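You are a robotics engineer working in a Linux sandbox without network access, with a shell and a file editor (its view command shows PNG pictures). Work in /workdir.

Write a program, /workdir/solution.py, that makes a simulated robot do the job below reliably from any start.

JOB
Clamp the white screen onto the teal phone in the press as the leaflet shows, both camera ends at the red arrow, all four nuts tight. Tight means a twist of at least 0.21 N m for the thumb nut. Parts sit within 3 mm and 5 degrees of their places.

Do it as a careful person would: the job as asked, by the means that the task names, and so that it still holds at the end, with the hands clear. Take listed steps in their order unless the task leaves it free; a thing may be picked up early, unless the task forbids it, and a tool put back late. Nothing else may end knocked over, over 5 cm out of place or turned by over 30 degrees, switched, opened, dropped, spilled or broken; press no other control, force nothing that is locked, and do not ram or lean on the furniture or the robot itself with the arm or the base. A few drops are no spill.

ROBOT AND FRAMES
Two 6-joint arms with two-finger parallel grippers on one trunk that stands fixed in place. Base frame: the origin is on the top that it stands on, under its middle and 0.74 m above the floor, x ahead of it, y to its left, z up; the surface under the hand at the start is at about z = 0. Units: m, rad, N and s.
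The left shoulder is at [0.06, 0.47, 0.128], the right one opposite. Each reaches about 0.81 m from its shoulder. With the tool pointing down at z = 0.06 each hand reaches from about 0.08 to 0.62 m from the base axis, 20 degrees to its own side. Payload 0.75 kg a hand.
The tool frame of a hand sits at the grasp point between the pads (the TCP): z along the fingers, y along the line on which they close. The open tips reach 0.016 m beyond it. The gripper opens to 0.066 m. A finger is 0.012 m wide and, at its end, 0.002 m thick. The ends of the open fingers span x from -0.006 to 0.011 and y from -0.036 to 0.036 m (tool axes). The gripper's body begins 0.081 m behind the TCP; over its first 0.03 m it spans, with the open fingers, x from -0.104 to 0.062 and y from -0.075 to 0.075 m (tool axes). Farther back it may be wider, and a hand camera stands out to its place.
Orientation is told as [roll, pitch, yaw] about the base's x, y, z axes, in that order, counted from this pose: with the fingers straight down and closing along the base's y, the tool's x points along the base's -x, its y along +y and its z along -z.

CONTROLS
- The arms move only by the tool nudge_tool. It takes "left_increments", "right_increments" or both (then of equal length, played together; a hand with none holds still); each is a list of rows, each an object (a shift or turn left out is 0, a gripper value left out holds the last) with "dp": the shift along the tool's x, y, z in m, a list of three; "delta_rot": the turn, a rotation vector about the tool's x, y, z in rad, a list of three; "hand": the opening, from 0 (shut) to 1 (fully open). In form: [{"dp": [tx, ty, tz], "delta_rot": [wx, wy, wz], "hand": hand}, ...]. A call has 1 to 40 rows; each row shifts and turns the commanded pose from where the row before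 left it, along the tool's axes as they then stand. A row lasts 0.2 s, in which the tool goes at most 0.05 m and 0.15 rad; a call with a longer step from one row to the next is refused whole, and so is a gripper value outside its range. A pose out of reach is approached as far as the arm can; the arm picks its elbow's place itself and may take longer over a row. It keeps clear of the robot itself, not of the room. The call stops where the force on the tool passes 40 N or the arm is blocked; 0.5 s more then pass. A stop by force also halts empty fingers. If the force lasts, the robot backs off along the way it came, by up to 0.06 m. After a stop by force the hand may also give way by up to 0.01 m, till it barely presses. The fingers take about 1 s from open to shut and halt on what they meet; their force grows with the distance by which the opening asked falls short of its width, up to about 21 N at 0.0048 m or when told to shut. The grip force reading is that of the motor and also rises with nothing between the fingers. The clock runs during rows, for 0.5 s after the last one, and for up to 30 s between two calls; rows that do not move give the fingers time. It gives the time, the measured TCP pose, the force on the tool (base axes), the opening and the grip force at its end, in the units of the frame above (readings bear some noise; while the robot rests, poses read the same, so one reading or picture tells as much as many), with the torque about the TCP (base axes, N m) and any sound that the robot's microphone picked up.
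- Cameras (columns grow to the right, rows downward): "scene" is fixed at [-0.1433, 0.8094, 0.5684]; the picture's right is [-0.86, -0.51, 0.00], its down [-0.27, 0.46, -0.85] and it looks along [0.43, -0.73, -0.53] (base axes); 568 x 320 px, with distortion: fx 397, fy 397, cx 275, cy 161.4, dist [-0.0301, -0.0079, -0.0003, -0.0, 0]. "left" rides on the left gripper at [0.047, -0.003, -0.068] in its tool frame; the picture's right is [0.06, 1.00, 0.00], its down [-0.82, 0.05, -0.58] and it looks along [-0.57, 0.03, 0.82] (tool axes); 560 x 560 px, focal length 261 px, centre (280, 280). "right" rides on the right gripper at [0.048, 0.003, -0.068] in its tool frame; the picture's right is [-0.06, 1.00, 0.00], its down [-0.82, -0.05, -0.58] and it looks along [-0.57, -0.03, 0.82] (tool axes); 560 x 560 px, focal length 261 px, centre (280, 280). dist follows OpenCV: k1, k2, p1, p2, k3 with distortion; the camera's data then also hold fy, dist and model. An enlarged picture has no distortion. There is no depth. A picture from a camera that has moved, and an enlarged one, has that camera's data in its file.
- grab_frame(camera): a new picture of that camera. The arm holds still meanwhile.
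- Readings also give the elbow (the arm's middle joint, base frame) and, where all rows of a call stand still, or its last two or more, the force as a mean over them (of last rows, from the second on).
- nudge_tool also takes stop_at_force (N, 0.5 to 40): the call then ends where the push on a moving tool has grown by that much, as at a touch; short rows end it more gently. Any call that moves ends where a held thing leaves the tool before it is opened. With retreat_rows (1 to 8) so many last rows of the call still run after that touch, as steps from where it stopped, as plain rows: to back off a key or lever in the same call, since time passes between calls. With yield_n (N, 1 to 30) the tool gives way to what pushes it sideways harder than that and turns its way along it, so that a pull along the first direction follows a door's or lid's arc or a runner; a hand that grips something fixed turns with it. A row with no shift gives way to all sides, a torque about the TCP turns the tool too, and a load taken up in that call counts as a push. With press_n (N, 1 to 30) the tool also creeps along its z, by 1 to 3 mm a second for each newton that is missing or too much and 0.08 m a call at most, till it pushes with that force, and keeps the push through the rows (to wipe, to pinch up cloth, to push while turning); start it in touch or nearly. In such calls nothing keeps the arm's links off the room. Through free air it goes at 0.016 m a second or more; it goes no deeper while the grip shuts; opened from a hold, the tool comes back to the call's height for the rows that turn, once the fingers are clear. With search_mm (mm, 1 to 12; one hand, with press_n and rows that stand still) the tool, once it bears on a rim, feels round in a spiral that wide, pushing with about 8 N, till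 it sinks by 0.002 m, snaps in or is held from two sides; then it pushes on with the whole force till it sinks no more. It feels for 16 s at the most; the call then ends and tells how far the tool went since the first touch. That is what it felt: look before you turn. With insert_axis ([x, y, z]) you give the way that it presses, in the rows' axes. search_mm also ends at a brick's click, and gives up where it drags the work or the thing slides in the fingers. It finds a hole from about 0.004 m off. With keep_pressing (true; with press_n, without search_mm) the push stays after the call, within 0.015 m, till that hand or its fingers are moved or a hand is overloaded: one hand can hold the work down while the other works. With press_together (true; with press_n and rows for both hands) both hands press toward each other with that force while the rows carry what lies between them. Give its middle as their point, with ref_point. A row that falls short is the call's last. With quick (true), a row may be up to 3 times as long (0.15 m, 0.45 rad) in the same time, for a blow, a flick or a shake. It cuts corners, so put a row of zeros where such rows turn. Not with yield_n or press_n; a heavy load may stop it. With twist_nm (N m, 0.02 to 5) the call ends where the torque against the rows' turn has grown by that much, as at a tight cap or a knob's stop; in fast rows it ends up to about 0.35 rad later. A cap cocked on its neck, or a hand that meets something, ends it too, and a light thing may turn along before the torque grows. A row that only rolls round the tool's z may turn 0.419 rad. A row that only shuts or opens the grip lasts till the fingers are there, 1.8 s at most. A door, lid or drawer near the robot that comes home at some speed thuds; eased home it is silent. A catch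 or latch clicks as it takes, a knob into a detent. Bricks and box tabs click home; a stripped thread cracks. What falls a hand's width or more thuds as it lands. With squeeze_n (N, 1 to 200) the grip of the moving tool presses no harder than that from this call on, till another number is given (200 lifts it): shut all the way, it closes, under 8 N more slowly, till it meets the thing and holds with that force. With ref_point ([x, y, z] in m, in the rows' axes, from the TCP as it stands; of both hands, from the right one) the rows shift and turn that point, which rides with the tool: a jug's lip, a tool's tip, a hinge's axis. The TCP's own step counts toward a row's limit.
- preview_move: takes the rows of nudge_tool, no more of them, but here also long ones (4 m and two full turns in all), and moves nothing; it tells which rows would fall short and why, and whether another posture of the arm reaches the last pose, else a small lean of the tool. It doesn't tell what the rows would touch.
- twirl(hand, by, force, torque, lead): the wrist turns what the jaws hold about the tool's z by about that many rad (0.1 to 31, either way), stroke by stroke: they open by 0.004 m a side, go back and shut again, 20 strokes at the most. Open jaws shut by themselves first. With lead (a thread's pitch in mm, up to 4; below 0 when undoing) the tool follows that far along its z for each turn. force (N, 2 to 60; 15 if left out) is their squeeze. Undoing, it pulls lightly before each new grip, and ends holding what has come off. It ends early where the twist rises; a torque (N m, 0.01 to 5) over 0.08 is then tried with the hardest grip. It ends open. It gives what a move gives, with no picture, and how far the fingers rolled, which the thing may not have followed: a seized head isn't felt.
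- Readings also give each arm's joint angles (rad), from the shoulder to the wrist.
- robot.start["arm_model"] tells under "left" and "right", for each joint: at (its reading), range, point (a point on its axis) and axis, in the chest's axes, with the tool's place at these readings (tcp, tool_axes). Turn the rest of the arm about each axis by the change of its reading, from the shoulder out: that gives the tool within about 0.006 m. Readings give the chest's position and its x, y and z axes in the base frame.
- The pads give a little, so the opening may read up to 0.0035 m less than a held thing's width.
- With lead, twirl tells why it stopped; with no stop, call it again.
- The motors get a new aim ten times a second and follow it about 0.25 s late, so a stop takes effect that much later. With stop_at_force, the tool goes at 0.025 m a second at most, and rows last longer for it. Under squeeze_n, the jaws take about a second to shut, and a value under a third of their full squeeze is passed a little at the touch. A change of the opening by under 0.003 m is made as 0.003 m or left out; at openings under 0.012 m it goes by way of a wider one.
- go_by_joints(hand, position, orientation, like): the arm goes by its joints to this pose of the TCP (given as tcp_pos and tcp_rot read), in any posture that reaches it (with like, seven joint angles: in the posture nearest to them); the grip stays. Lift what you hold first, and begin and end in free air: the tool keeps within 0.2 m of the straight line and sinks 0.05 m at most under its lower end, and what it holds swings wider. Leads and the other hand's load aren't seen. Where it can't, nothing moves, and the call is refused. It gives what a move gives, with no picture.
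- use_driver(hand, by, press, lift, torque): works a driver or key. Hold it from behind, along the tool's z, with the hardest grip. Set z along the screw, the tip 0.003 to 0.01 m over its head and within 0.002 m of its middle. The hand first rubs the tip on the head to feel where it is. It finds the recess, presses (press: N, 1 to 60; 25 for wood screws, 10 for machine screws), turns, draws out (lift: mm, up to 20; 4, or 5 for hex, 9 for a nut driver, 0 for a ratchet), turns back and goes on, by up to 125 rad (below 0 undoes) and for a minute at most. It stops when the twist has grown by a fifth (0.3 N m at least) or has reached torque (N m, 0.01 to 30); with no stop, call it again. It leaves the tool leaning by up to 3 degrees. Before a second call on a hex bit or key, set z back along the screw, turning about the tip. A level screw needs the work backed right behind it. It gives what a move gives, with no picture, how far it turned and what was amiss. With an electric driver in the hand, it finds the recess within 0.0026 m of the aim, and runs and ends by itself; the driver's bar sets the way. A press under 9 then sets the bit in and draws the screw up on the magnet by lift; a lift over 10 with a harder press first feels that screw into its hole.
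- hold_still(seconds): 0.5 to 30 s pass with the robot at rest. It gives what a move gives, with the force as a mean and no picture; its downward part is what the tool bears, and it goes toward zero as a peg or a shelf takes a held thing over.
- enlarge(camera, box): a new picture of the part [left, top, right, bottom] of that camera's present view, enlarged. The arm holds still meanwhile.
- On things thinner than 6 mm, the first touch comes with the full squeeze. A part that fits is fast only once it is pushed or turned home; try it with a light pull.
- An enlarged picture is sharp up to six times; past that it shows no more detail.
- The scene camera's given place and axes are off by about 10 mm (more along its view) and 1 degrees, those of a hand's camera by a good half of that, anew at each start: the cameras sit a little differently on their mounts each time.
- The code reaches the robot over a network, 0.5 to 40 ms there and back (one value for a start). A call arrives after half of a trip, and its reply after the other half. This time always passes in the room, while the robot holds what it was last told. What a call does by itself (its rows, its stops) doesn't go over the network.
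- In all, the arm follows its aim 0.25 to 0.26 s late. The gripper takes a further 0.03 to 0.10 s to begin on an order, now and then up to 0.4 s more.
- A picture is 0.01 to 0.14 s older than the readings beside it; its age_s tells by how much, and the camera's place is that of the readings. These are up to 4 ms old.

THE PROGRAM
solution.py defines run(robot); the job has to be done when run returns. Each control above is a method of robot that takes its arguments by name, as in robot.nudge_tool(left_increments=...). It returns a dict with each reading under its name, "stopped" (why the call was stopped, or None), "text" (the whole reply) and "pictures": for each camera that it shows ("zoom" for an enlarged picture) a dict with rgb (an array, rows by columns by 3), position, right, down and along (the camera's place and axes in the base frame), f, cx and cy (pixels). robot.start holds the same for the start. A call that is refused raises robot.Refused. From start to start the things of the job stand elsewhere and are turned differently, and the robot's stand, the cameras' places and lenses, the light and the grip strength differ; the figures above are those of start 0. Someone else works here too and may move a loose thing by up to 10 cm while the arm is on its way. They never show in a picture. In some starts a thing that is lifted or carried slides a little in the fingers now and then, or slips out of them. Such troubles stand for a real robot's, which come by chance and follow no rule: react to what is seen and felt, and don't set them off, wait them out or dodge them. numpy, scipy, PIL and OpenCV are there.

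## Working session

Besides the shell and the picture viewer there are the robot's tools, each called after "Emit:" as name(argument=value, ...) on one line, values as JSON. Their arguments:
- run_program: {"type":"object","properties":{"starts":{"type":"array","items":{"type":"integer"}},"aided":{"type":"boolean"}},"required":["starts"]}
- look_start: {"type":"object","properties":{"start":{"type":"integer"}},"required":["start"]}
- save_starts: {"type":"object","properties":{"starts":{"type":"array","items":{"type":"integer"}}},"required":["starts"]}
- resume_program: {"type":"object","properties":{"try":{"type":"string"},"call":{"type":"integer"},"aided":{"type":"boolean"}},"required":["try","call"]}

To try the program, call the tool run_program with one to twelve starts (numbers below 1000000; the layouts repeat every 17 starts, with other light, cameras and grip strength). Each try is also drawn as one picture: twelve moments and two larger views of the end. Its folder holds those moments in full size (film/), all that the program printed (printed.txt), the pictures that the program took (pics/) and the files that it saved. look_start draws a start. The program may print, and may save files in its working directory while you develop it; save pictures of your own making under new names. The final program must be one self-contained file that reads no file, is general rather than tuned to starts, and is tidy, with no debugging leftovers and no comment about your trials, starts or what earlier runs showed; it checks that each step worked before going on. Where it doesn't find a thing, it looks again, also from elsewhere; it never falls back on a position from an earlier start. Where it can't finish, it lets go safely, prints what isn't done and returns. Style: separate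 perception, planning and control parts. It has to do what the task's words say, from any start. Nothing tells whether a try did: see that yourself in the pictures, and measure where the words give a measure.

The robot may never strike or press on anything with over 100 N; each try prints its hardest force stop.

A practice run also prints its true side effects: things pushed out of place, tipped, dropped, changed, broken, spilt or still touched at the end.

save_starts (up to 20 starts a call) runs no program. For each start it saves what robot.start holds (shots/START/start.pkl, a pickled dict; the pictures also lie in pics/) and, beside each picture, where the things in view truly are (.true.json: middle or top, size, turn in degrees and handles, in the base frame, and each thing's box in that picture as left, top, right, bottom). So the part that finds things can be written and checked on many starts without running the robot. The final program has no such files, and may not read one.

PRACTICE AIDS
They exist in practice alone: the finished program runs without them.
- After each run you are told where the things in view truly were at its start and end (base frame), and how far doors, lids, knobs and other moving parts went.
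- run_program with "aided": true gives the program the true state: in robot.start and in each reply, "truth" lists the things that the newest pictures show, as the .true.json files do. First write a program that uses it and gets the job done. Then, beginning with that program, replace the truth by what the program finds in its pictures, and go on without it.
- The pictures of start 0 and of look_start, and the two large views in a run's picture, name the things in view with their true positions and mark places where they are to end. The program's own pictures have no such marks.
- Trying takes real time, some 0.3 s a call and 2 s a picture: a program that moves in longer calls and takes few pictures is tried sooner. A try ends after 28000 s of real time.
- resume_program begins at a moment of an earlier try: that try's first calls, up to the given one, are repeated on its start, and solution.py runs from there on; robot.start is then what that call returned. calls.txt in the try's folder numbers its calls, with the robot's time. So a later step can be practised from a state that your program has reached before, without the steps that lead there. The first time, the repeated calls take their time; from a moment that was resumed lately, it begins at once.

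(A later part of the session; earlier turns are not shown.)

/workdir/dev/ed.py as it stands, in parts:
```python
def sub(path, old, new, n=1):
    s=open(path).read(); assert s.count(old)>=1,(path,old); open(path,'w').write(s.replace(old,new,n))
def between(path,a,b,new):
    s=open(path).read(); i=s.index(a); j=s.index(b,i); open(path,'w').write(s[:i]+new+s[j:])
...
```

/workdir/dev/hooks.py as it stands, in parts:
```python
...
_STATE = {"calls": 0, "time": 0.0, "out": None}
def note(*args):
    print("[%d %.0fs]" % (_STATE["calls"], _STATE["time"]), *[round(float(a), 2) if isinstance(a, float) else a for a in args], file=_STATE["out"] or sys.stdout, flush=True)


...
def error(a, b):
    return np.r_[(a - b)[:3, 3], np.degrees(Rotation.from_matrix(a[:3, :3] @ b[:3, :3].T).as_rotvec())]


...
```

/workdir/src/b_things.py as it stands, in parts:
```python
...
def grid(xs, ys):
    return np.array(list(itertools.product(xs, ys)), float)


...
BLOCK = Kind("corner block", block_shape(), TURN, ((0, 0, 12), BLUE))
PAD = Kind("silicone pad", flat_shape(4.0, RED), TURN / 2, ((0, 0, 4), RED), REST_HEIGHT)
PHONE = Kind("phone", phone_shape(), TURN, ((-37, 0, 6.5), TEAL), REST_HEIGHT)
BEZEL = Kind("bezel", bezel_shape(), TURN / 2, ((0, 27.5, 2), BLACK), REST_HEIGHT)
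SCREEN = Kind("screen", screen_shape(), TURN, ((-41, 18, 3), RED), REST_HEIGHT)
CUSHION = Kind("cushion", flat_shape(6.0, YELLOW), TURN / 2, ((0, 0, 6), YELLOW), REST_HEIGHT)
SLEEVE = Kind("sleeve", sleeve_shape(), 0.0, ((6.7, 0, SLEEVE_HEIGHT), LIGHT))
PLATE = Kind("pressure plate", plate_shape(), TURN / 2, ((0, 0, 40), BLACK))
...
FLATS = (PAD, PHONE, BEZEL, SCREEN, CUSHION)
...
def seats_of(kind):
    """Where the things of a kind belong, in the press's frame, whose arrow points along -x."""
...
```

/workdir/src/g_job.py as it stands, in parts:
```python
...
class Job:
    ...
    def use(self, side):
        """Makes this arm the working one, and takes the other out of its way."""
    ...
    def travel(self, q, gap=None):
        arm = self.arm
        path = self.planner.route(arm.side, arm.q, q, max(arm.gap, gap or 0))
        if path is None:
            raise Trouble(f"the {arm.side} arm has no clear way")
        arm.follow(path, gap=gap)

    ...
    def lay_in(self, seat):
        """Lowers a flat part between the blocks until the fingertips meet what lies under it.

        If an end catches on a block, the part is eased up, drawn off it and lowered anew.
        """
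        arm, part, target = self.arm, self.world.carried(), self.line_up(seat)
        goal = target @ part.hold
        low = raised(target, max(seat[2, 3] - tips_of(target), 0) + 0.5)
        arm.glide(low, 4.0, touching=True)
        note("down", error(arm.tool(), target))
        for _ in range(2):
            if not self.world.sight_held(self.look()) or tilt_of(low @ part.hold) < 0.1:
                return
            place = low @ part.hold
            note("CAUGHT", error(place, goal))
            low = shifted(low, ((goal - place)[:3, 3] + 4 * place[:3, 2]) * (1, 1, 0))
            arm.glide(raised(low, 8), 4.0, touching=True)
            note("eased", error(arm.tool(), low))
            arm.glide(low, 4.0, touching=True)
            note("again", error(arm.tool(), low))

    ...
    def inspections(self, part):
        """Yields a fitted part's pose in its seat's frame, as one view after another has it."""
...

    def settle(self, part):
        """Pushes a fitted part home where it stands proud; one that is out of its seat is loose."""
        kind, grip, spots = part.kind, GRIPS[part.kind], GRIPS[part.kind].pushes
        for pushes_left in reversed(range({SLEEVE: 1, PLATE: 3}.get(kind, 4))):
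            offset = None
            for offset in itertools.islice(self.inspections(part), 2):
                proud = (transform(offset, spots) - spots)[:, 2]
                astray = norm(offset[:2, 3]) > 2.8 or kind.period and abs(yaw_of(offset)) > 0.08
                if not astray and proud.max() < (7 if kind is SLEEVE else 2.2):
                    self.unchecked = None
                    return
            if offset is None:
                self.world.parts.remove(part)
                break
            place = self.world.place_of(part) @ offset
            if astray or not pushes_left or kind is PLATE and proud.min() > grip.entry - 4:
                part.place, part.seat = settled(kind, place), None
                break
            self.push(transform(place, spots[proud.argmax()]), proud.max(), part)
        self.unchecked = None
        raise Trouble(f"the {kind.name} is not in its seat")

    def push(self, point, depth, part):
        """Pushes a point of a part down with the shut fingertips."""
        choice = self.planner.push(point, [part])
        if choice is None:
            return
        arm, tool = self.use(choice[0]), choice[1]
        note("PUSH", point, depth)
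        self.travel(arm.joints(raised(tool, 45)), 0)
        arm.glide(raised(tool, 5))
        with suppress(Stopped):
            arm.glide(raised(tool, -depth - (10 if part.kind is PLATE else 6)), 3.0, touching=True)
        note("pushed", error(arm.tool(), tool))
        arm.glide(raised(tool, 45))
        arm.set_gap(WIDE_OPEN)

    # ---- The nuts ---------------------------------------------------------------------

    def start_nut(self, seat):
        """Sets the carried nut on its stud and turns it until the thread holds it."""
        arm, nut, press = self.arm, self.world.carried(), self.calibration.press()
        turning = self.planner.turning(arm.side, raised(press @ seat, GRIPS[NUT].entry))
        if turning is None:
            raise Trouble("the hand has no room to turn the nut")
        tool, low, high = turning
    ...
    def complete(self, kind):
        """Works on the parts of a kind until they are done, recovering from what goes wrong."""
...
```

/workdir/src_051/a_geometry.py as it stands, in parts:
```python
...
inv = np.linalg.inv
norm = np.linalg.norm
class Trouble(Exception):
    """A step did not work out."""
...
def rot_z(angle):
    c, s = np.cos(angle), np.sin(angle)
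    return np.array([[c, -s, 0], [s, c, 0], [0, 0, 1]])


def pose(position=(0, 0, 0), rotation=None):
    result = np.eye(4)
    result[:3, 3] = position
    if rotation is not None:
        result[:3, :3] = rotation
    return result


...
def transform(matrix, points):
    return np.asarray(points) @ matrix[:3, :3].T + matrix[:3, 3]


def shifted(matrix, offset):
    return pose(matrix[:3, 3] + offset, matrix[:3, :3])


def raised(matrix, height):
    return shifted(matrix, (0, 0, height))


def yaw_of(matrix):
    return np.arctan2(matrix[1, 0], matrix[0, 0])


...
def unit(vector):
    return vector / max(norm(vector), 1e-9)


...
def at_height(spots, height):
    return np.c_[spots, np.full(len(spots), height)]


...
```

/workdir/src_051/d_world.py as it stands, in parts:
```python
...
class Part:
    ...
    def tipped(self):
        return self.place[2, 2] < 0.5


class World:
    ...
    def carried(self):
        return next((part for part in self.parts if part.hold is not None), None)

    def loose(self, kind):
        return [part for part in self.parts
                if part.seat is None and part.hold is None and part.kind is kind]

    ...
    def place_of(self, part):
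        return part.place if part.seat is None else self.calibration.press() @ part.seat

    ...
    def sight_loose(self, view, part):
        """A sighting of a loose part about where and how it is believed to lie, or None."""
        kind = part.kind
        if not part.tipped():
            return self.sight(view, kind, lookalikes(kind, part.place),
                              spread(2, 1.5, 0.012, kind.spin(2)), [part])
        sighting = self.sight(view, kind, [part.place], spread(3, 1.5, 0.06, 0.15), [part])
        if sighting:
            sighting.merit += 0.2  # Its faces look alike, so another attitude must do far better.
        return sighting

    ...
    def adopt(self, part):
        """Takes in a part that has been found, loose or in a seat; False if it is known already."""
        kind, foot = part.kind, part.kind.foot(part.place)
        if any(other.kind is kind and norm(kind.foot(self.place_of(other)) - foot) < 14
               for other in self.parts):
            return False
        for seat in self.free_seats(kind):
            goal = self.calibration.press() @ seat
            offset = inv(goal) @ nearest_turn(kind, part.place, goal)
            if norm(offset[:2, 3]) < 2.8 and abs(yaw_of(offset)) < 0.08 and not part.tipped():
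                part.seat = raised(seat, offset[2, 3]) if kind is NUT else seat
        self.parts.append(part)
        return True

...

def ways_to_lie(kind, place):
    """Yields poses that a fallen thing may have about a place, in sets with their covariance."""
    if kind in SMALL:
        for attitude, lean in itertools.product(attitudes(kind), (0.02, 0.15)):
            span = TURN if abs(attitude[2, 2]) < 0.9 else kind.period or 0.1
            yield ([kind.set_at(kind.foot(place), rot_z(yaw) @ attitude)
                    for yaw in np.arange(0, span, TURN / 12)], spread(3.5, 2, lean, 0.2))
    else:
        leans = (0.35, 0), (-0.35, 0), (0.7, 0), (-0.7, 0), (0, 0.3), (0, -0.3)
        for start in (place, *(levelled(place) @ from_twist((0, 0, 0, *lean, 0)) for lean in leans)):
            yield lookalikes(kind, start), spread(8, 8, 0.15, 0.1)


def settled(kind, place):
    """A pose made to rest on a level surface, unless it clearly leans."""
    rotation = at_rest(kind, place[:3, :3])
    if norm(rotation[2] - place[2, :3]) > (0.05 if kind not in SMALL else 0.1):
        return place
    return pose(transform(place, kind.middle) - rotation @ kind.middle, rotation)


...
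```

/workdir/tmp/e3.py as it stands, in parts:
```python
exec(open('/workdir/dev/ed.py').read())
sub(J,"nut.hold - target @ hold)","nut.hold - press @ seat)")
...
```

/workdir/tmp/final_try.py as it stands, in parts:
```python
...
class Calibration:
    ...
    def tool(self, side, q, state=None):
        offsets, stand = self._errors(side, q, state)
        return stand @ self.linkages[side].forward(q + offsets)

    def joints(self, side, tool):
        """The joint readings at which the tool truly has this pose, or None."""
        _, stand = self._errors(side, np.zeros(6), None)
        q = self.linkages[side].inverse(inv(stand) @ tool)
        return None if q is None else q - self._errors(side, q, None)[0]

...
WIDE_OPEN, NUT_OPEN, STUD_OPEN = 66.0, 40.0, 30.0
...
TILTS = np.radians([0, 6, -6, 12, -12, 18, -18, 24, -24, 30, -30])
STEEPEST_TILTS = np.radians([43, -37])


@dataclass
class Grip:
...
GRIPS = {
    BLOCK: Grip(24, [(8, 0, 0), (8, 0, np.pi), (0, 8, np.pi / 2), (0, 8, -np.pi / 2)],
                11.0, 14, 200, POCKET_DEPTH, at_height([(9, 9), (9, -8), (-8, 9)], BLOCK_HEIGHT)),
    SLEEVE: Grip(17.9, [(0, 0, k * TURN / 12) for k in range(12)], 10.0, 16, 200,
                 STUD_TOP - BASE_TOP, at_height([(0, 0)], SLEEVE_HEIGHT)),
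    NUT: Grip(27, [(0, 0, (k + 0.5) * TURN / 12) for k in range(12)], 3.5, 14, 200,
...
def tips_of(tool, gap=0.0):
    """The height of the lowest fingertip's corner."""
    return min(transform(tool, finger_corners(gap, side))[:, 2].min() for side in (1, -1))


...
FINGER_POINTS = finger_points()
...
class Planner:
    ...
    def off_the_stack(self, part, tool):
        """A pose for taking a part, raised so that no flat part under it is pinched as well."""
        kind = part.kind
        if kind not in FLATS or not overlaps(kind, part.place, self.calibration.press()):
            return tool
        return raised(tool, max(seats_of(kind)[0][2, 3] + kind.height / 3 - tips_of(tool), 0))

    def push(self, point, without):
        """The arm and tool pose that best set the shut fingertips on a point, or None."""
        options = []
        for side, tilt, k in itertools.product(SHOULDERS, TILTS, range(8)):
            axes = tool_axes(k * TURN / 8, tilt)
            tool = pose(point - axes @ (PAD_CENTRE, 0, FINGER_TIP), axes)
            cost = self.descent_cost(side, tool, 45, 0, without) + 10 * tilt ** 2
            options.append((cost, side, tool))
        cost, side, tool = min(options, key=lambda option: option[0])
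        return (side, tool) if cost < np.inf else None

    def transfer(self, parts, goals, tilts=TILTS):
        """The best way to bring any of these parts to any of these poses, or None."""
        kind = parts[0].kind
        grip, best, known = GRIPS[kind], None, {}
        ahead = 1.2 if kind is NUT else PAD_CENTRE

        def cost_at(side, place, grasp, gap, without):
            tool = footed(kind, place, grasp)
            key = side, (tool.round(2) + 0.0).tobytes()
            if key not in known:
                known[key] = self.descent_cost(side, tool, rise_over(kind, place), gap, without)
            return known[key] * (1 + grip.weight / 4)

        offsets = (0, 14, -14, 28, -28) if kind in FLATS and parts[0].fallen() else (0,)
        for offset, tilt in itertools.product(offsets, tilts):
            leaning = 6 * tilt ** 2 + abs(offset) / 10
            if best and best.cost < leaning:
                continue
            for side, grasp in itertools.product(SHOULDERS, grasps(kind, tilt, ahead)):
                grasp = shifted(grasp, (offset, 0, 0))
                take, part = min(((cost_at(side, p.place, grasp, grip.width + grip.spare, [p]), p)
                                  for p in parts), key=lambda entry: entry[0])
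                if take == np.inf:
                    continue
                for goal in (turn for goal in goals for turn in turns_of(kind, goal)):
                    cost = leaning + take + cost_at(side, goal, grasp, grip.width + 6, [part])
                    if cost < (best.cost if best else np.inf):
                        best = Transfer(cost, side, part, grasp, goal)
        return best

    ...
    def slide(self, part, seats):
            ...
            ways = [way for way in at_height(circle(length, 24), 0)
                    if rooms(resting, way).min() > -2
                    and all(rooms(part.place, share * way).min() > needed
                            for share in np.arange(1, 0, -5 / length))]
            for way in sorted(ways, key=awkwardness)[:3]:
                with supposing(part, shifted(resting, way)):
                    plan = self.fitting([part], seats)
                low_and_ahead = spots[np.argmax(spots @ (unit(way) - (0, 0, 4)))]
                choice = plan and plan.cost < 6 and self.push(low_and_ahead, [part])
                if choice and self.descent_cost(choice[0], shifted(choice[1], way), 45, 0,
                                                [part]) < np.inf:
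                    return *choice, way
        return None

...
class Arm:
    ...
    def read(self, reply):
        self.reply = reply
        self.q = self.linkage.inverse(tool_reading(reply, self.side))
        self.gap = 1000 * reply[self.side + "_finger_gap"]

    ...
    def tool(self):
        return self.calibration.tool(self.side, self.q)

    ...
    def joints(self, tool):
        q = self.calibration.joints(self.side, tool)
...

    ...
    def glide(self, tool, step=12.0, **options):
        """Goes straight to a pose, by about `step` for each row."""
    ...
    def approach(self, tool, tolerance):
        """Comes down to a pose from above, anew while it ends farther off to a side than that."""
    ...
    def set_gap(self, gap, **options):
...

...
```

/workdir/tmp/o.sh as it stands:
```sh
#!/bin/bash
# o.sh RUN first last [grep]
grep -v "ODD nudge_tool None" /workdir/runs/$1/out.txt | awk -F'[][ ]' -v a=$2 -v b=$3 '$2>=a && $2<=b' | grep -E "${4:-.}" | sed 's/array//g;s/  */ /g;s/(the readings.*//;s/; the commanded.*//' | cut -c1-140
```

```bash
cd /workdir && bash tmp/o.sh 053_start52 0 9999
```

```text
[296 0s] PLAN silicone pad left cost 1.87 tilt 12 seat [292.92 -45.81]
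[299 530s] change [ 4.25 -0.6 0. ] [0. 0. 0.41]
[302 534s] change [ 3.41 -0.28 -0.34] [0. 0. 0.41]
[304 536s] take silicone pad at [217.94 227.62 10.66] err [ 0.48 -0.06 0.37 -0.11 0.01 -0.3 ]
[308 541s] hold [-2.55 -0.01 0.37 -0.64 0.1 0.1 ] gap 57.4 SLID
[309 545s] arrived [-2.63 2.37 -6.45 0.53 0.1 -0.13] bend 0.94
[311 545s] hold [ 0.45 0.07 -0.22 0.4 -0.03 -0.12] gap 57.4 
[313 546s] press [-0. -0.26 -0.12 0.05 -0.02 -0.02]
[316 549s] press [-0.07 -0.11 -0.1 -0.02 -0.1 0.03]
[318 550s] hold [ 0.2 -0.13 -0.13 -0.28 -0.08 0.15] gap 57.4 
[318 550s] ready [-0.9 -0.69 27.47 0.8 -0.03 -0.22] [ 0.58 -0.07 12.41]
[321 554s] above [ 0.32 -0.41 21.26 -0.09 0.21 0.43]
[325 559s] down [-0.06 -1.79 8.94 0.01 -0.28 0.44]
[327 560s] CAUGHT [-0.05 0.28 6.24 -8.26 -2.45 0.1 ]
[328 561s] eased [-0.6 -0.33 6.76 0.05 0.04 -0.13]
[329 562s] again [-1.18 1.05 0.96 -0.07 0.01 -0.07]
[331 563s] CAUGHT [-0.2 0.6 6.28 -6.17 -1.92 0.13]
[332 564s] eased [-0.45 0.54 5.68 0.2 0.09 0.16]
[333 565s] again [ 0.1 0.29 3. 0.04 -0.31 0.03]
[336 569s] checkpoint
[338 570s] RESULT silicone pad sup 0.97 col 1.00 seen 0.76 [ 0.62 -1.07 8.98 -8.12 -2.08 0.03]
[341 574s] RESULT silicone pad sup 1.00 col 1.00 seen 0.83 [ 0.81 -2.01 9.65 -6.5 -1.95 0.07]
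[342 580s] PUSH [288.56 -92.67 36.11] 14.61
[345 588s] pushed [ 0.73 -0.28 -14.46 0.11 -0.17 -0.15]
[349 593s] RESULT silicone pad sup 0.88 col 1.00 seen 0.55 [ 0.6 -0.06 0.3 0.42 -0.64 -0.07]
[349 593s] checkpoint
[349 593s] PLAN phone left cost 1.04 tilt 12 seat [292.9 -45.82]
[353 605s] change [-3.32 -0.98 0. ] [0. 0. 0.04]
[356 608s] change [-3.55 -0.95 -1.96] [-0. -0. 0.12]
[359 612s] take phone at [236.66 377.25 9.04] err [ 1.23 -0.6 0.07 -0.02 0.21 0.07]
[363 616s] hold [ 0.14 -0.35 -0.87 -0.75 0.55 -0.08] gap 57.8 
[364 623s] arrived [ -1.64 -0.13 -10.02 1.5 0.27 -0.07] bend 0.89
[366 624s] hold [ 0.31 -0.03 3.21 0.22 -0.31 0.01] gap 57.6 SLID
[368 625s] press [-0.14 -0.1 0.15 0.05 -0.02 0.01]
[371 627s] press [-0.19 -0.2 -0.04 -0.01 -0.04 -0.03]
[373 628s] hold [-0.01 -0.02 0.02 0.04 0.01 -0.02] gap 57.6 
[373 628s] ready [ 2.17 0.02 25.74 0.22 0.05 -0.06] [ 2.66 -0.4 14.49]
[380 637s] above [-0.52 0.71 16.64 0.11 0.14 0.25]
[382 640s] down [-1.02 0.91 3.13 0.13 0.29 -0.13]
[387 645s] checkpoint
[389 645s] RESULT phone sup 0.93 col 1.00 seen 0.87 [-0.7 -1.05 -0.56 -0.61 0.2 -0.09]
[389 645s] checkpoint
[389 645s] PLAN bezel left cost 0.88 tilt 12 seat [292.72 -46.06]
[392 650s] change [0.67 0.46 0. ] [0. 0. 0.21]
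[395 653s] change [ 0.19 0.67 -1.12] [ 0. -0. 0.24]
[397 655s] take bezel at [305.41 214.46 9.88] err [-0.86 -1.01 -0.75 -0.05 -0.07 0.07]
[401 660s] hold [ 0.29 0.04 -1.05 -0.24 0.06 0.27] gap 57.4 
[402 663s] arrived [-2.71 0.5 -6.05 0.66 -0.23 -0.08] bend 0.9
[404 664s] hold [ 0.58 0.08 -0.17 0.36 0.02 -0.05] gap 57.4 
[406 665s] press [ 0.01 -0.06 -0.03 0.07 -0.02 -0.03]
[409 668s] press [-0.03 -0.02 -0.97 -0.03 -0.02 -0.02]
[411 669s] hold [ 0.68 -0.06 -0.24 0. -0.24 0.11] gap 57.4 
[411 669s] ready [ 0.88 1.26 14.26 0.47 0.13 -0.29] [4.66 0.06 9.65]
[412 670s] above [ 0.68 0.12 10.15 -0.03 -0.04 0.11]
[414 672s] down [0.8 0.22 8.75 0.06 0.04 0.06]
[419 677s] checkpoint
[421 678s] RESULT bezel sup 0.81 col 0.92 seen 0.80 [ 1. -2.26 3.48 -4.4 -1.67 0.59]
[424 681s] RESULT bezel sup 0.82 col 0.97 seen 0.99 [ 1.24 -3.55 3.05 -2.61 -0.71 0.59]
[424 681s] TROUBLE the bezel is not in its seat
[427 684s] PLAN bezel right cost 0.62 tilt 0 seat [292.65 -45.98]
[433 697s] DOUBT bezel None
[433 697s] FOUND sup 0.88 col 1.00 seen 0.95 (([293.37, -49. , 28.22]), ([-0.05, -0. , 1. ]))
[433 697s] change [0.57 0.33 0.56] [-0.03 3.12 0.1 ]
[436 699s] change [1.14 0.09 0.51] [-0.02 3.29 -0.04]
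[440 704s] take bezel at [293.45 -48.42 31.56] err [-0.58 0.29 -1.56 0.02 0.07 0.08]
[444 708s] hold [-0.44 -0.32 0.94 -0.48 -0.31 -0.33] gap 57.8 
[445 710s] arrived [-1.59 -0.81 -2.32 -0.25 0.21 -0.11] bend 1.15
[447 710s] hold [-0.39 -0.16 -0.37 -0.11 0.65 -0.14] gap 57.8 
[449 711s] press False
[449 711s] TROUBLE the press is not where it was
[454 718s] hold [ 0.26 0.15 0.4 0.1 -0.58 0.17] gap 57.8 
[456 722s] put down [ 183.01 -216.65 0. ] [0. 0. 1.] [ 2.82 3.14 8.62 1.05 -0.97 -0.39]
[462 731s] check press [ 0.28 0.64 0. 0. 0. -0.05] [(([295., -46., 28.]), 107.0, 0, [0.0, 0.056])]
[462 731s] PLAN bezel right cost 0.80 tilt 0 seat [292.93 -45.34]
[467 737s] DOUBT bezel None
[467 737s] FOUND sup 0.80 col 1.00 seen 0.99 (([ 187.28, -222.5 , 4.08]), ([ 0.01, -0. , 1. ]))
[467 737s] change [-6.84 -2.42 4.82] [-0. 0. -0.4]
[470 741s] change [-6.11 -2.35 5.02] [-0. 0. -0.38]
[472 744s] take bezel at [ 187. -221.83 5.02] err [ 0.29 -0.12 0.17 0.06 0.2 0.01]
[476 749s] hold [-0.27 -0.01 -0.59 0.06 -0.01 -0.1 ] gap 57.8 
[477 757s] arrived [-0.97 -0.89 -4.73 -0.65 0.42 0.11] bend 1.16
[479 758s] hold [ 0.01 -0.07 -0.06 -0.39 0.03 -0. ] gap 57.8 
[481 759s] press False
[481 759s] TROUBLE the press is not where it was
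[486 765s] hold [ 0.01 -0.03 0.03 -0.15 -0.01 0.02] gap 57.8 
[488 769s] put down [ 179.85 -219.76 -0. ] [ 0. -0. 1.] [-0.17 0.15 5.44 0.58 -0.24 0.69]
[491 774s] PLAN bezel right cost 0.87 tilt 12 seat [292.93 -45.34]
[496 784s] DOUBT bezel sup 1.00 col 1.00 seen 1.00
[496 784s] FOUND sup 1.00 col 1.00 seen 1.00 (([ 178.76, -216.61, 4.69]), ([-0., -0., 1.]))
[496 784s] change [-3.33 -0.09 4.88] [-0. -0. 0.16]
[499 788s] change [-3.15 -0.19 5.4 ] [-0. 0. 0.09]
[501 791s] take bezel at [ 178.72 -216.81 5.4 ] err [-0.7 -0.84 -0.43 -0.26 -0.11 -0.23]
[505 795s] hold [-1.26 0.03 0.05 0.51 0.08 0.24] gap 57.8 
[506 799s] arrived [ 0.44 -0.97 -4.34 -0.38 0.39 0.13] bend 0.94
[508 799s] hold [ 0.01 -0.03 -0.04 -0.26 0.04 -0.04] gap 57.8 
[510 800s] press [-0.33 0.04 -0.48 -0.03 0.03 0. ]
[513 803s] press [-0.09 -0.06 -0.36 0.03 -0.01 0.09]
[515 804s] hold [-0.1 -0.04 0.01 -0.24 0.53 -0.09] gap 57.8 
[515 804s] ready [-1.23 -0.5 13.31 -1.42 0.39 -0.04] [ 0.51 -0.04 11.56]
[516 805s] above [-0.76 0.48 11.38 -0.49 0.2 -0.32]
[518 807s] down [ 0.07 0.69 7.97 0.4 -0.18 -0.05]
[523 812s] checkpoint
[525 813s] RESULT bezel sup 0.93 col 1.00 seen 0.97 [ 0.34 0.47 5.96 -6.21 -2.19 0.62]
[528 817s] RESULT bezel sup 0.94 col 1.00 seen 0.90 [ 0.71 0.69 5.32 -5.99 -2.04 0.65]
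[528 817s] PUSH [ 311.39 -101.67 41.92] 11.92
[531 824s] pushed [ 0.67 1.05 1.32 0.99 -0.76 0.32]
[535 828s] RESULT bezel sup 0.99 col 1.00 seen 0.70 [ 1.18 0.2 6.51 -6.79 -1.49 0.55]
[538 831s] RESULT bezel sup 1.00 col 1.00 seen 0.30 [ 2.14 -1.13 -3.46 -0.04 0.75 1.05]
[538 831s] checkpoint
[538 831s] DONE [(([295., -46., 28.]), 107.0, 0, [0.0, 0.056])] [(([396., 204., 14.]), -97.0, 0, [0.011, 0.017])] [(([328., 364., 12.]), -97
[538 831s] end; real 284 s, cpu 29 s
```

```bash
cd /workdir && cat > tmp/e1.py <<'E'
exec(open('/workdir/dev/ed.py').read())
between(J,'    def settle(','    # ---- The nuts','''    def settle(self, part):
        """Pushes a fitted part home where it stands out; one that is off its seat is loose."""
        kind, spots = part.kind, GRIPS[part.kind].pushes
        for pushes_left in reversed(range({SLEEVE: 1, PLATE: 3, BLOCK: 4}.get(kind, 6))):
            offset = None
            for offset in itertools.islice(self.inspections(part), 2):
                proud = (transform(offset, spots) - spots)[:, 2].max()
                if over_seat(kind, offset) and proud < (7 if kind is SLEEVE else 2.2):
                    self.unchecked = None
                    return
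            if offset is None:
                self.world.parts.remove(part)
                break
            push = pushes_left and (self.planner.squaring(part, offset)
                                    or self.planner.pressing(part, offset))
            if not push:
                part.place, part.seat = settled(kind, self.world.place_of(part) @ offset), None
                break
            self.push(*push)
        self.unchecked = None
        raise Trouble(f"the {kind.name} is not in its seat")

    def push(self, side, tool, way):
        """Brings the shut fingertips to a pose and pushes with them along a way from there."""
        arm = self.use(side)
        note("PUSH", side, tool[:3, 3], way)
        self.travel(arm.joints(raised(tool, 40)), 0)
        arm.glide(tool)
        note("at", error(arm.tool(), tool))
        with suppress(Stopped):
            arm.glide(shifted(tool, way), 3.0, touching=True)
        note("pushed", error(arm.tool(), shifted(tool, way)))
        arm.glide(raised(tool, 40))
        arm.set_gap(WIDE_OPEN)

''')
sub(J,'''            if sighting:
                yield inv(seat) @ sighting.place''','''            if sighting and (sighting.place - seat)[2, 3] > -3:
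                yield inv(seat) @ sighting.place''')
sub(J,'''((goal - place)[:3, 3] + 4 * place[:3, 2]) * (1, 1, 0))''','''((goal - place)[:3, 3] + 14 * place[:3, 2]) * (1, 1, 0))''')
sub(J,'''            low = shifted(low, ((goal''','''            goal = shifted(goal, 2 * unit(place[:3, 2] * (1, 1, 0)))
            low = shifted(low, ((goal''')
sub(J,'''((goal - place)[:3, 3] + 14 * place[:3, 2]) * (1, 1, 0))''','''(goal - place)[:3, 3] * (1, 1, 0))''')
sub(W,'''            if norm(offset[:2, 3]) < 2.8 and abs(yaw_of(offset)) < 0.08 and not part.tipped():
''','''            if over_seat(kind, offset) and not part.tipped():
''')
sub(W,'''def ways_to_lie(''','''def over_seat(kind, offset):
    """Whether a thing with this pose in its seat's frame is in the seat or straight over it."""
    return norm(offset[:2, 3]) < 2.8 and not (kind.period and abs(yaw_of(offset)) > 0.08)


def ways_to_lie(''')
sub(L,'''        return raised(tool, max(seats_of(kind)[0][2, 3] + kind.height / 3 - tips_of(tool), 0))
''','''        lowest = min(seats_of(kind)[0][2, 3] + 3, part.place[2, 3] + kind.height - 2)
        return raised(tool, max(lowest - tips_of(tool), 0))
''')
sub(L,'''    def push(self, point, without):''','''    def fingertips_at(self, point, without):''')
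sub(L,'''self.push(low_and_ahead, [part])''','''self.fingertips_at(low_and_ahead, [part])''')
sub(L,'''    def transfer(self, parts''','''    def pressing(self, part, offset):
        """How to push down a part that has this pose in its seat's frame, where it stands highest.

        Returns the arm, the tool's pose and the way to go from there, or None.
        """
        kind, grip = part.kind, GRIPS[part.kind]
        spots = transform(offset, grip.pushes)
        proud = (spots - grip.pushes)[:, 2]
        if not over_seat(kind, offset) or kind is PLATE and proud.min() > grip.entry - 4:
            return None
        point = transform(self.world.place_of(part), spots[proud.argmax()])
        choice, depth = self.fingertips_at(point, [part]), proud.max() + (10 if kind is PLATE else 6)
        return choice and (choice[0], raised(choice[1], 5), np.array([0, 0, -5 - depth]))

    def squaring(self, part, offset):
        """Likewise, how to push a flat part back in line at the edge that stands out most."""
        seat, spots = self.world.place_of(part), at_height(OPEN_EDGES, part.kind.height)
        outward = np.trunc(spots / (62, 29, np.inf))
        overhangs = ((transform(offset, spots) - spots) * outward).sum(1)
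        k = overhangs.argmax()
        if part.kind not in FLATS or not 1.6 < overhangs[k] < 10 or abs(yaw_of(offset)) > 0.15:
            return None
        edge, out = transform(seat @ offset, spots[k]), seat[:3, :3] @ outward[k]
        choice = self.fingertips_at(edge + 11 * out - (0, 0, 6), [part])
        if choice is None:
            return None
        fingers = transform(choice[1], np.r_[FINGER_POINTS, FINGER_POINTS * (1, -1, 1)]) - edge
        return *choice, -out * ((fingers[fingers[:, 2] < 0.5] @ out).min() + overhangs[k])

    def transfer(self, parts''')
sub(L,'''STEEPEST_TILTS = np.radians([43, -37])
''','''STEEPEST_TILTS = np.radians([43, -37])
# Places on a flat part's edges that a fingertip can get at between the blocks.
OPEN_EDGES = np.r_[grid((-62, 62), (0,)), grid((-35, 35), (-29, 29))]
''')
E
python tmp/e1.py; cat > tmp/t4.py <<'E'


_line_up = Job.line_up
_BIAS = {PAD: (2.3, 0, 0), PHONE: (-2.5, 0, 0), BEZEL: (4, 0, 0), SCREEN: (0, 4, 0.03), CUSHION: (-4, -3, 0)}


def _biased(self, seat):
    target = _line_up(self, seat)
    kind = self.world.carried().kind
    if kind in _BIAS:
        a, b, c = _BIAS.pop(kind)
        ahead = unit(-target[:3, 0] * (1, 1, 0))
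        target = pose(target[:3, 3] + a * ahead + b * np.cross((0, 0, 1), ahead), rot_z(c) @ target[:3, :3])
        self.arm.approach(raised(target, GRIPS[kind].entry + 4), 1.0)
    return target


Job.line_up = _biased


def _main(job):
    for kind in FLATS:
        job.complete(kind)
        note("TRUTH", *[(t["name"][:12], t["centre"], t["yaw"], t["tilt"]) for t in _STATE["truth"] if any(s in t["name"] for s in ("base", "pad", "phone body", "screen", "cushion")) and abs(t["centre"][1]) < 0.15])
E
./build.sh tmp/t4.py runs/049_start52/ck_296.pkl && grep -n "def adopt" -A16 src/d_world.py; grep -n "def at_height" -A4 src/a_geometry.py; grep -n "def transform" -A4 src/a_geometry.py
```

```text
built
265:    def adopt(self, part):
266-        """Takes in a part that has been found, loose or in a seat; False if it is known already."""
267-        kind, foot = part.kind, part.kind.foot(part.place)
268-        if any(other.kind is kind and norm(kind.foot(self.place_of(other)) - foot) < 14
269-               for other in self.parts):
270-            return False
271-        for seat in self.free_seats(kind):
272-            goal = self.calibration.press() @ seat
273-            offset = inv(goal) @ nearest_turn(kind, part.place, goal)
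274-            if over_seat(kind, offset) and not part.tipped():
275-                part.seat = raised(seat, offset[2, 3]) if kind is NUT else seat
276-        self.parts.append(part)
277-        return True
278-
279-    def sight_held(self, view):
280-        """Measures how the carried part sits in the fingers; False if it is not to be seen."""
281-        part, mount = self.carried(), self.calibration.mount(view.side)
91:def at_height(spots, height):
92-    return np.c_[spots, np.full(len(spots), height)]
93-
94-
95-def circle(radius, count, centre=(0, 0)):
58:def transform(matrix, points):
59-    return np.asarray(points) @ matrix[:3, :3].T + matrix[:3, 3]
60-
61-
62-def shifted(matrix, offset):
```

```bash
cd /workdir && grep -H "RESULT" runs/0{29,30,35,38,39,40,42,49}_*/out.txt | grep -v None | sed 's/[][]/ /g;s/runs\///;s/\/out.txt://' | awk '{n=NF; z=$(n-3); if (z<-1.6) print}' | cut -c1-130; grep -h "RESULT" runs/0{29,30,35,38,39,40,42,49}_*/out.txt | wc -l
```

```text
040_start31 279 400s  RESULT phone sup 0.88 col 1.00 seen 0.93  -0.97 -0.25 -1.85  0.92  0.93 -0.14 
667
```

Emit:
resume_program(try="049_start52", call=296, aided=true)

```text
start 52: the program ran to its end; ended at 771 s after 206 calls; force stops 0; side effects: none; picture: runs/054_start52/film.png
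truly, at the start (base frame, m): press base middle [0.295, -0.046, 0.028], turned 107.0 degrees; silicone pad middle [0.222, 0.226, 0.013], turned -97.0 degrees; teal phone body middle [0.24, 0.375, 0.014], turned -97.0 degrees; screen bezel middle [0.309, 0.215, 0.012], turned -97.0 degrees; white touch screen middle [0.328, 0.364, 0.012], turned -97.0 degrees; yellow cushion middle [0.396, 0.204, 0.014], turned -97.0 degrees; corner block middle [0.524, -0.48, 0.012], turned -55.0 degrees; spacer sleeve middle [0.181, -0.388, 0.011], turned 82.0 degrees; corner block middle [0.134, -0.023, 0.012], turned -109.0 degrees; spacer sleeve middle [0.434, -0.097, 0.011], turned -72.0 degrees; corner block middle [0.374, -0.345, 0.012], turned -140.0 degrees; spacer sleeve middle [0.113, -0.135, 0.011], turned 120.0 degrees; corner block middle [0.377, -0.444, 0.012], turned -166.0 degrees; spacer sleeve middle [0.085, -0.089, 0.011], turned -34.0 degrees; pressure plate middle [0.47, -0.29, 0.02], turned -90.0 degrees; thumb nut middle [0.299, -0.238, 0.008], turned -53.0 degrees
truly, at the end (base frame, m): press base middle [0.295, -0.046, 0.028], turned 107.0 degrees; silicone pad middle [0.296, -0.047, 0.02], turned -73.0 degrees; teal phone body middle [0.295, -0.047, 0.025], turned 107.0 degrees; screen bezel middle [0.295, -0.046, 0.029], turned -74.0 degrees; yellow cushion middle [0.294, -0.045, 0.037], turned -72.0 degrees; corner block middle [0.303, 0.017, 0.024], turned 17.0 degrees; spacer sleeve middle [0.181, -0.388, 0.011], turned 82.0 degrees; corner block middle [0.254, 0.002, 0.024], turned 107.0 degrees; spacer sleeve middle [0.434, -0.097, 0.011], turned -72.0 degrees; corner block middle [0.288, -0.11, 0.024], turned -163.0 degrees; spacer sleeve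 middle [0.113, -0.135, 0.011], turned 120.0 degrees; corner block middle [0.337, -0.095, 0.024], turned -73.0 degrees; spacer sleeve middle [0.085, -0.089, 0.011], turned -34.0 degrees; pressure plate middle [0.47, -0.29, 0.02], turned -90.0 degrees; thumb nut middle [0.299, -0.238, 0.008], turned -53.0 degrees; thumb nut middle [0.372, -0.198, 0.008], turned -140.0 degrees
```

```bash
cd /workdir && grep -v -E "change|arrived|press \[|checkpoint" runs/054_start52/out.txt | sed 's/array//g;s/  */ /g' | cut -c1-330
```

```text
[296 0s] PLAN silicone pad left cost 1.87 tilt 12 seat [292.92 -45.81]
[304 536s] take silicone pad at [217.94 227.63 10.66] err [ 0.93 -0.03 -0.32 -0.32 -0.25 0. ]
[308 541s] hold [-2.56 -0.01 1.33 -0.59 -0.09 0.07] gap 57.4 SLID
[311 546s] hold [ 0.54 0.03 -0.25 0.32 -0.06 -0.08] gap 57.4 
[318 550s] hold [ 0.26 -0.05 -0.15 -0.25 -0.09 0.07] gap 57.4 
[318 550s] ready [ 1.66 0.49 28.18 -0.01 0.15 -0.07] [ 0.54 -0.04 12.64]
[321 554s] above [-0.41 -0.54 21.69 -0.15 -0.01 -0.09]
[325 559s] down [ 0.96 -2.5 8.7 -0.31 -0.22 -0.23]
[327 560s] CAUGHT [-0.04 0.18 5.89 -8.09 -2.67 0.14]
[328 561s] eased [-0.09 -2.18 7.86 -0.26 -0.03 -0.26]
[329 562s] again [ 0.43 -0.52 1.88 -0.32 -0.22 -0.04]
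[331 563s] CAUGHT [-0.05 0.12 5.97 -6.34 -2.13 0.2 ]
[332 565s] eased [ 1.21 -0.49 7.71 -0.18 -0.3 0.19]
[333 566s] again [ 0.61 -0.9 1.28 -0.38 -0.22 -0.18]
[338 570s] RESULT silicone pad sup 0.98 col 1.00 seen 0.72 [ 0.36 0.24 0.55 -0.43 -0. -0.05]
[338 570s] TRUTH ('press base', [0.295, -0.046, 0.028], 107.0, 0) ('silicone pad', [0.296, -0.047, 0.02], -73.0, 0)
[338 570s] PLAN phone left cost 1.04 tilt 12 seat [292.64 -46.23]
[346 584s] take phone at [236.83 377.22 9.04] err [ 1.13 -0.01 -0.69 -0.03 -0.01 -0.12]
[350 589s] hold [ 0.39 -0.34 -1.16 -0.56 0.41 0.1 ] gap 57.8 
[353 596s] hold [ 0.05 -0.05 0.02 0.14 0.02 0.08] gap 57.8 
[360 601s] hold [-0.01 0. -0.03 0.14 -0.02 -0.02] gap 57.8 
[360 601s] ready [-0.72 0.74 20.26 0.37 0.23 0.33] [ 3.05 -0.39 10.09]
[361 602s] above [ 0.72 -0.3 20.26 0.01 -0.24 -0.02]
[363 604s] down [ 0.35 -0.48 7.06 0.3 0.13 -0.03]
[370 610s] RESULT phone sup 0.89 col 1.00 seen 0.87 [-0.65 -0.92 -0.61 -0.79 0.19 -0.24]
[370 610s] TRUTH ('press base', [0.295, -0.046, 0.028], 107.0, 0) ('silicone pad', [0.296, -0.047, 0.02], -73.0, 0) ('teal phone b', [0.295, -0.047, 0.025], 107.0, 0)
[370 610s] PLAN bezel left cost 0.88 tilt 12 seat [292.79 -46.18]
[378 620s] take bezel at [305.26 214.25 9.68] err [ 0.13 -0.29 1.55 0.13 0.33 0.2 ]
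[382 625s] hold [-0.53 0.1 -1.11 0.21 0.06 -0.23] gap 57.4 
[385 629s] hold [ 0.36 -0.01 -0.04 -0.13 0.07 0.03] gap 57.4 
[392 633s] hold [-0.45 0.13 0.07 0.7 0.07 -0.15] gap 57.4 
[392 633s] ready [ 0.4 -0.46 14. 0.29 0.82 -0.24] [ 2.14 0.22 12.45]
[397 640s] above [-0.89 0.77 10.64 0.65 0.06 -0.19]
[402 646s] down [-1.18 0.26 6.77 -0.08 0.04 0. ]
[409 652s] RESULT bezel sup 0.91 col 0.96 seen 0.76 [ 0.17 0.36 -0.63 -0.29 -0.03 0.01]
[409 652s] TRUTH ('press base', [0.295, -0.046, 0.028], 107.0, 0) ('silicone pad', [0.296, -0.047, 0.02], -73.0, 0) ('teal phone b', [0.295, -0.047, 0.025], 107.0, 0) ('screen bezel', [0.295, -0.046, 0.029], -73.0, 0)
[409 652s] PLAN screen left cost 1.01 tilt 12 seat [292.68 -46.25]
[417 665s] take screen at [323.52 365.42 9.34] err [-0. 0.98 0.45 0.3 0.3 0.22]
[421 670s] hold [-0.2 0.09 -0.92 -0.27 0.34 0.32] gap 57.4 
[424 677s] hold [ 0.55 -0.01 5. -0.28 -0.44 -0.43] gap 57.4 SLID
[431 681s] hold [-0. -0.02 -0.02 0.05 0.02 0.01] gap 57.4 
[431 681s] ready [ 0.15 -0.06 11.4 0.69 -0.26 0.12] [ 3.72 0.06 16.33]
[434 685s] above [ 0.26 -0.63 13.45 -0.21 0.14 -0.07]
[437 689s] down [-0.82 -1.8 2.1 -0.48 -0.04 0.15]
[444 694s] RESULT screen sup 1.00 col 0.90 seen 0.90 [ 2.92 -1.26 2.95 -2.45 -2.2 2.47]
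[447 698s] RESULT screen sup 1.00 col 0.96 seen 1.00 [ 2.95 -1.56 3.26 -2.26 -1.34 2.33]
[448 704s] PUSH right [345.02 -65.3 48.24] [-7.94 -2.44 -0. ]
[450 710s] at [-0.78 -2.7 -5.39 -0.81 0.41 0.3 ]
[451 711s] pushed [-0.03 -1.64 -2.3 -0.21 0.27 -0.14]
[455 715s] RESULT screen sup 1.00 col 0.71 seen 0.74 [-0.67 0.35 -0.42 0. -0.03 -0.13]
[455 715s] TRUTH ('press base', [0.295, -0.046, 0.028], 107.0, 0) ('silicone pad', [0.296, -0.047, 0.02], -73.0, 0) ('teal phone b', [0.295, -0.047, 0.025], 107.0, 0) ('screen bezel', [0.295, -0.046, 0.029], -73.0, 0) ('white touch ', [0.295, -0.046, 0.031], 107.0, 0)
[455 715s] PLAN cushion left cost 0.89 tilt 12 seat [292.76 -45.87]
[465 732s] take cushion at [392.76 205.49 10.43] err [-0.57 0.53 -1.11 -0.1 -0.05 0.08]
[469 736s] hold [-1.16 0.08 0.36 0.49 0.16 -0.65] gap 56.2 
[472 740s] hold [-0.17 -0.1 0.21 -1.14 -0. 0.27] gap 56.2 
[479 745s] hold [ 0.4 -0. -0.23 0.05 -0.11 0.03] gap 56.2 
[479 745s] ready [ 0.5 1.85 11.96 0.4 -0.08 0.23] [ 1. -0.03 11.34]
[482 748s] above [ 0.82 0.06 10.07 -0.1 0.17 0.11]
[485 752s] down [ 1.21 0.07 5.34 0.02 -0.19 -0.15]
[492 757s] RESULT cushion sup 1.00 col 1.00 seen 0.82 [-2.22 3.57 1.55 1.43 0.36 0.46]
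[495 760s] RESULT cushion sup 0.92 col 1.00 seen 1.00 [-2.2 3.45 2.21 1.48 0.29 0.43]
[495 760s] PUSH left [270.24 25.31 52.97] [ 1.85 -6.02 -0. ]
[497 765s] at [ 0.65 1.31 0.43 0.4 -0.09 -0.53]
[498 767s] pushed [-1.44 -0.45 2.12 -0.15 0.22 0.07]
[502 771s] RESULT cushion sup 1.00 col 1.00 seen 0.71 [-1.34 0.99 0.7 0.8 0.19 0.72]
[502 771s] TRUTH ('press base', [0.295, -0.046, 0.028], 107.0, 0) ('silicone pad', [0.296, -0.047, 0.02], -73.0, 0) ('teal phone b', [0.295, -0.047, 0.025], 107.0, 0) ('screen bezel', [0.295, -0.046, 0.029], -74.0, 0) ('white touch ', [0.296, -0.047, 0.031], 107.0, 0) ('yellow cushi', [0.294, -0.045, 0.037], -72.0, 1)
[502 771s] end; real 225 s, cpu 21 s
```

```bash
cd /workdir; ls; cat build.sh; cat dev/final.py; wc -l src/*.py
```

```text
build.sh
dev
pics
runs
shots
solution.py
src
src_023
src_027
src_029
src_030
src_035
src_038
src_039
src_040
src_042
src_048
src_051
src_mid
start0
tmp
#!/bin/bash
# ./build.sh            dev build      ./build.sh extra.py [ck file]   dev build with an experiment / resume
cd /workdir
cat src/*.py dev/hooks.py > solution.py
[ -n "$1" ] && [ "$1" != - ] && cat "$1" >> solution.py
[ -n "$2" ] && python - "$2" >> solution.py <<'P'
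import sys,zlib,base64,re
print('_RESUME = (%s, %r)'%(re.findall(r'ck_(\d+)',sys.argv[1])[0],base64.b64encode(zlib.compress(open(sys.argv[1],'rb').read()))))
P
python -c "exec(open('solution.py').read())" && echo built
# writes the stripped program to the given path
import glob,sys,ast,re
lines=''.join(open(f).read() for f in sorted(glob.glob('/workdir/src/*.py'))).split('\n')
out=[];dedent=None
for l in lines:
    ind=len(l)-len(l.lstrip())
    if dedent is not None and (ind<=dedent or not l.strip()): dedent=None
    if l.strip().startswith(('note(','checkpoint(')): continue
    if l.endswith('# DEV'):
        if l.split('#')[0].rstrip().endswith(':'): dedent=ind
        continue
    out.append(l[4:] if dedent is not None else l)
text='\n'.join(out)
tree=ast.parse(text)
open(sys.argv[1],'w').write(text)
names=[n.id for n in ast.walk(tree) if isinstance(n,ast.Name) and isinstance(n.ctx,ast.Load)]+[n.attr for n in ast.walk(tree) if isinstance(n,ast.Attribute) and isinstance(n.ctx,ast.Load)]
for n in ast.walk(tree):
    if isinstance(n,(ast.FunctionDef,ast.ClassDef)) and n.name not in names and not n.name.startswith('__') and n.name!='run': print('unused def',n.name)
    if isinstance(n,ast.FunctionDef):
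        loads={m.id for m in ast.walk(n) if isinstance(m,ast.Name) and isinstance(m.ctx,ast.Load)}
        stores={m.id for m in ast.walk(n) if isinstance(m,ast.Name) and isinstance(m.ctx,ast.Store)}|{a.arg for a in n.args.args}
        if stores-loads-{'_','self'}: print('unused in',n.name,stores-loads-{'_','self'})
for n in tree.body:
    if isinstance(n,ast.Assign):
        for m in ast.walk(n.targets[0]):
            if isinstance(m,ast.Name) and m.id not in names: print('unused global',m.id)
print(len(out),'lines; over 100:',sum(len(l)>100 for l in out),'; over 105:',sum(len(l)>105 for l in out))
assert not re.search(r'\b(note|checkpoint|truth|show|error)\(',text)
g={};exec(text,g)
   168 src/a_geometry.py
   459 src/b_things.py
   416 src/c_perception.py
   408 src/d_world.py
   570 src/e_planning.py
   207 src/f_control.py
   777 src/g_job.py
  3005 total
```

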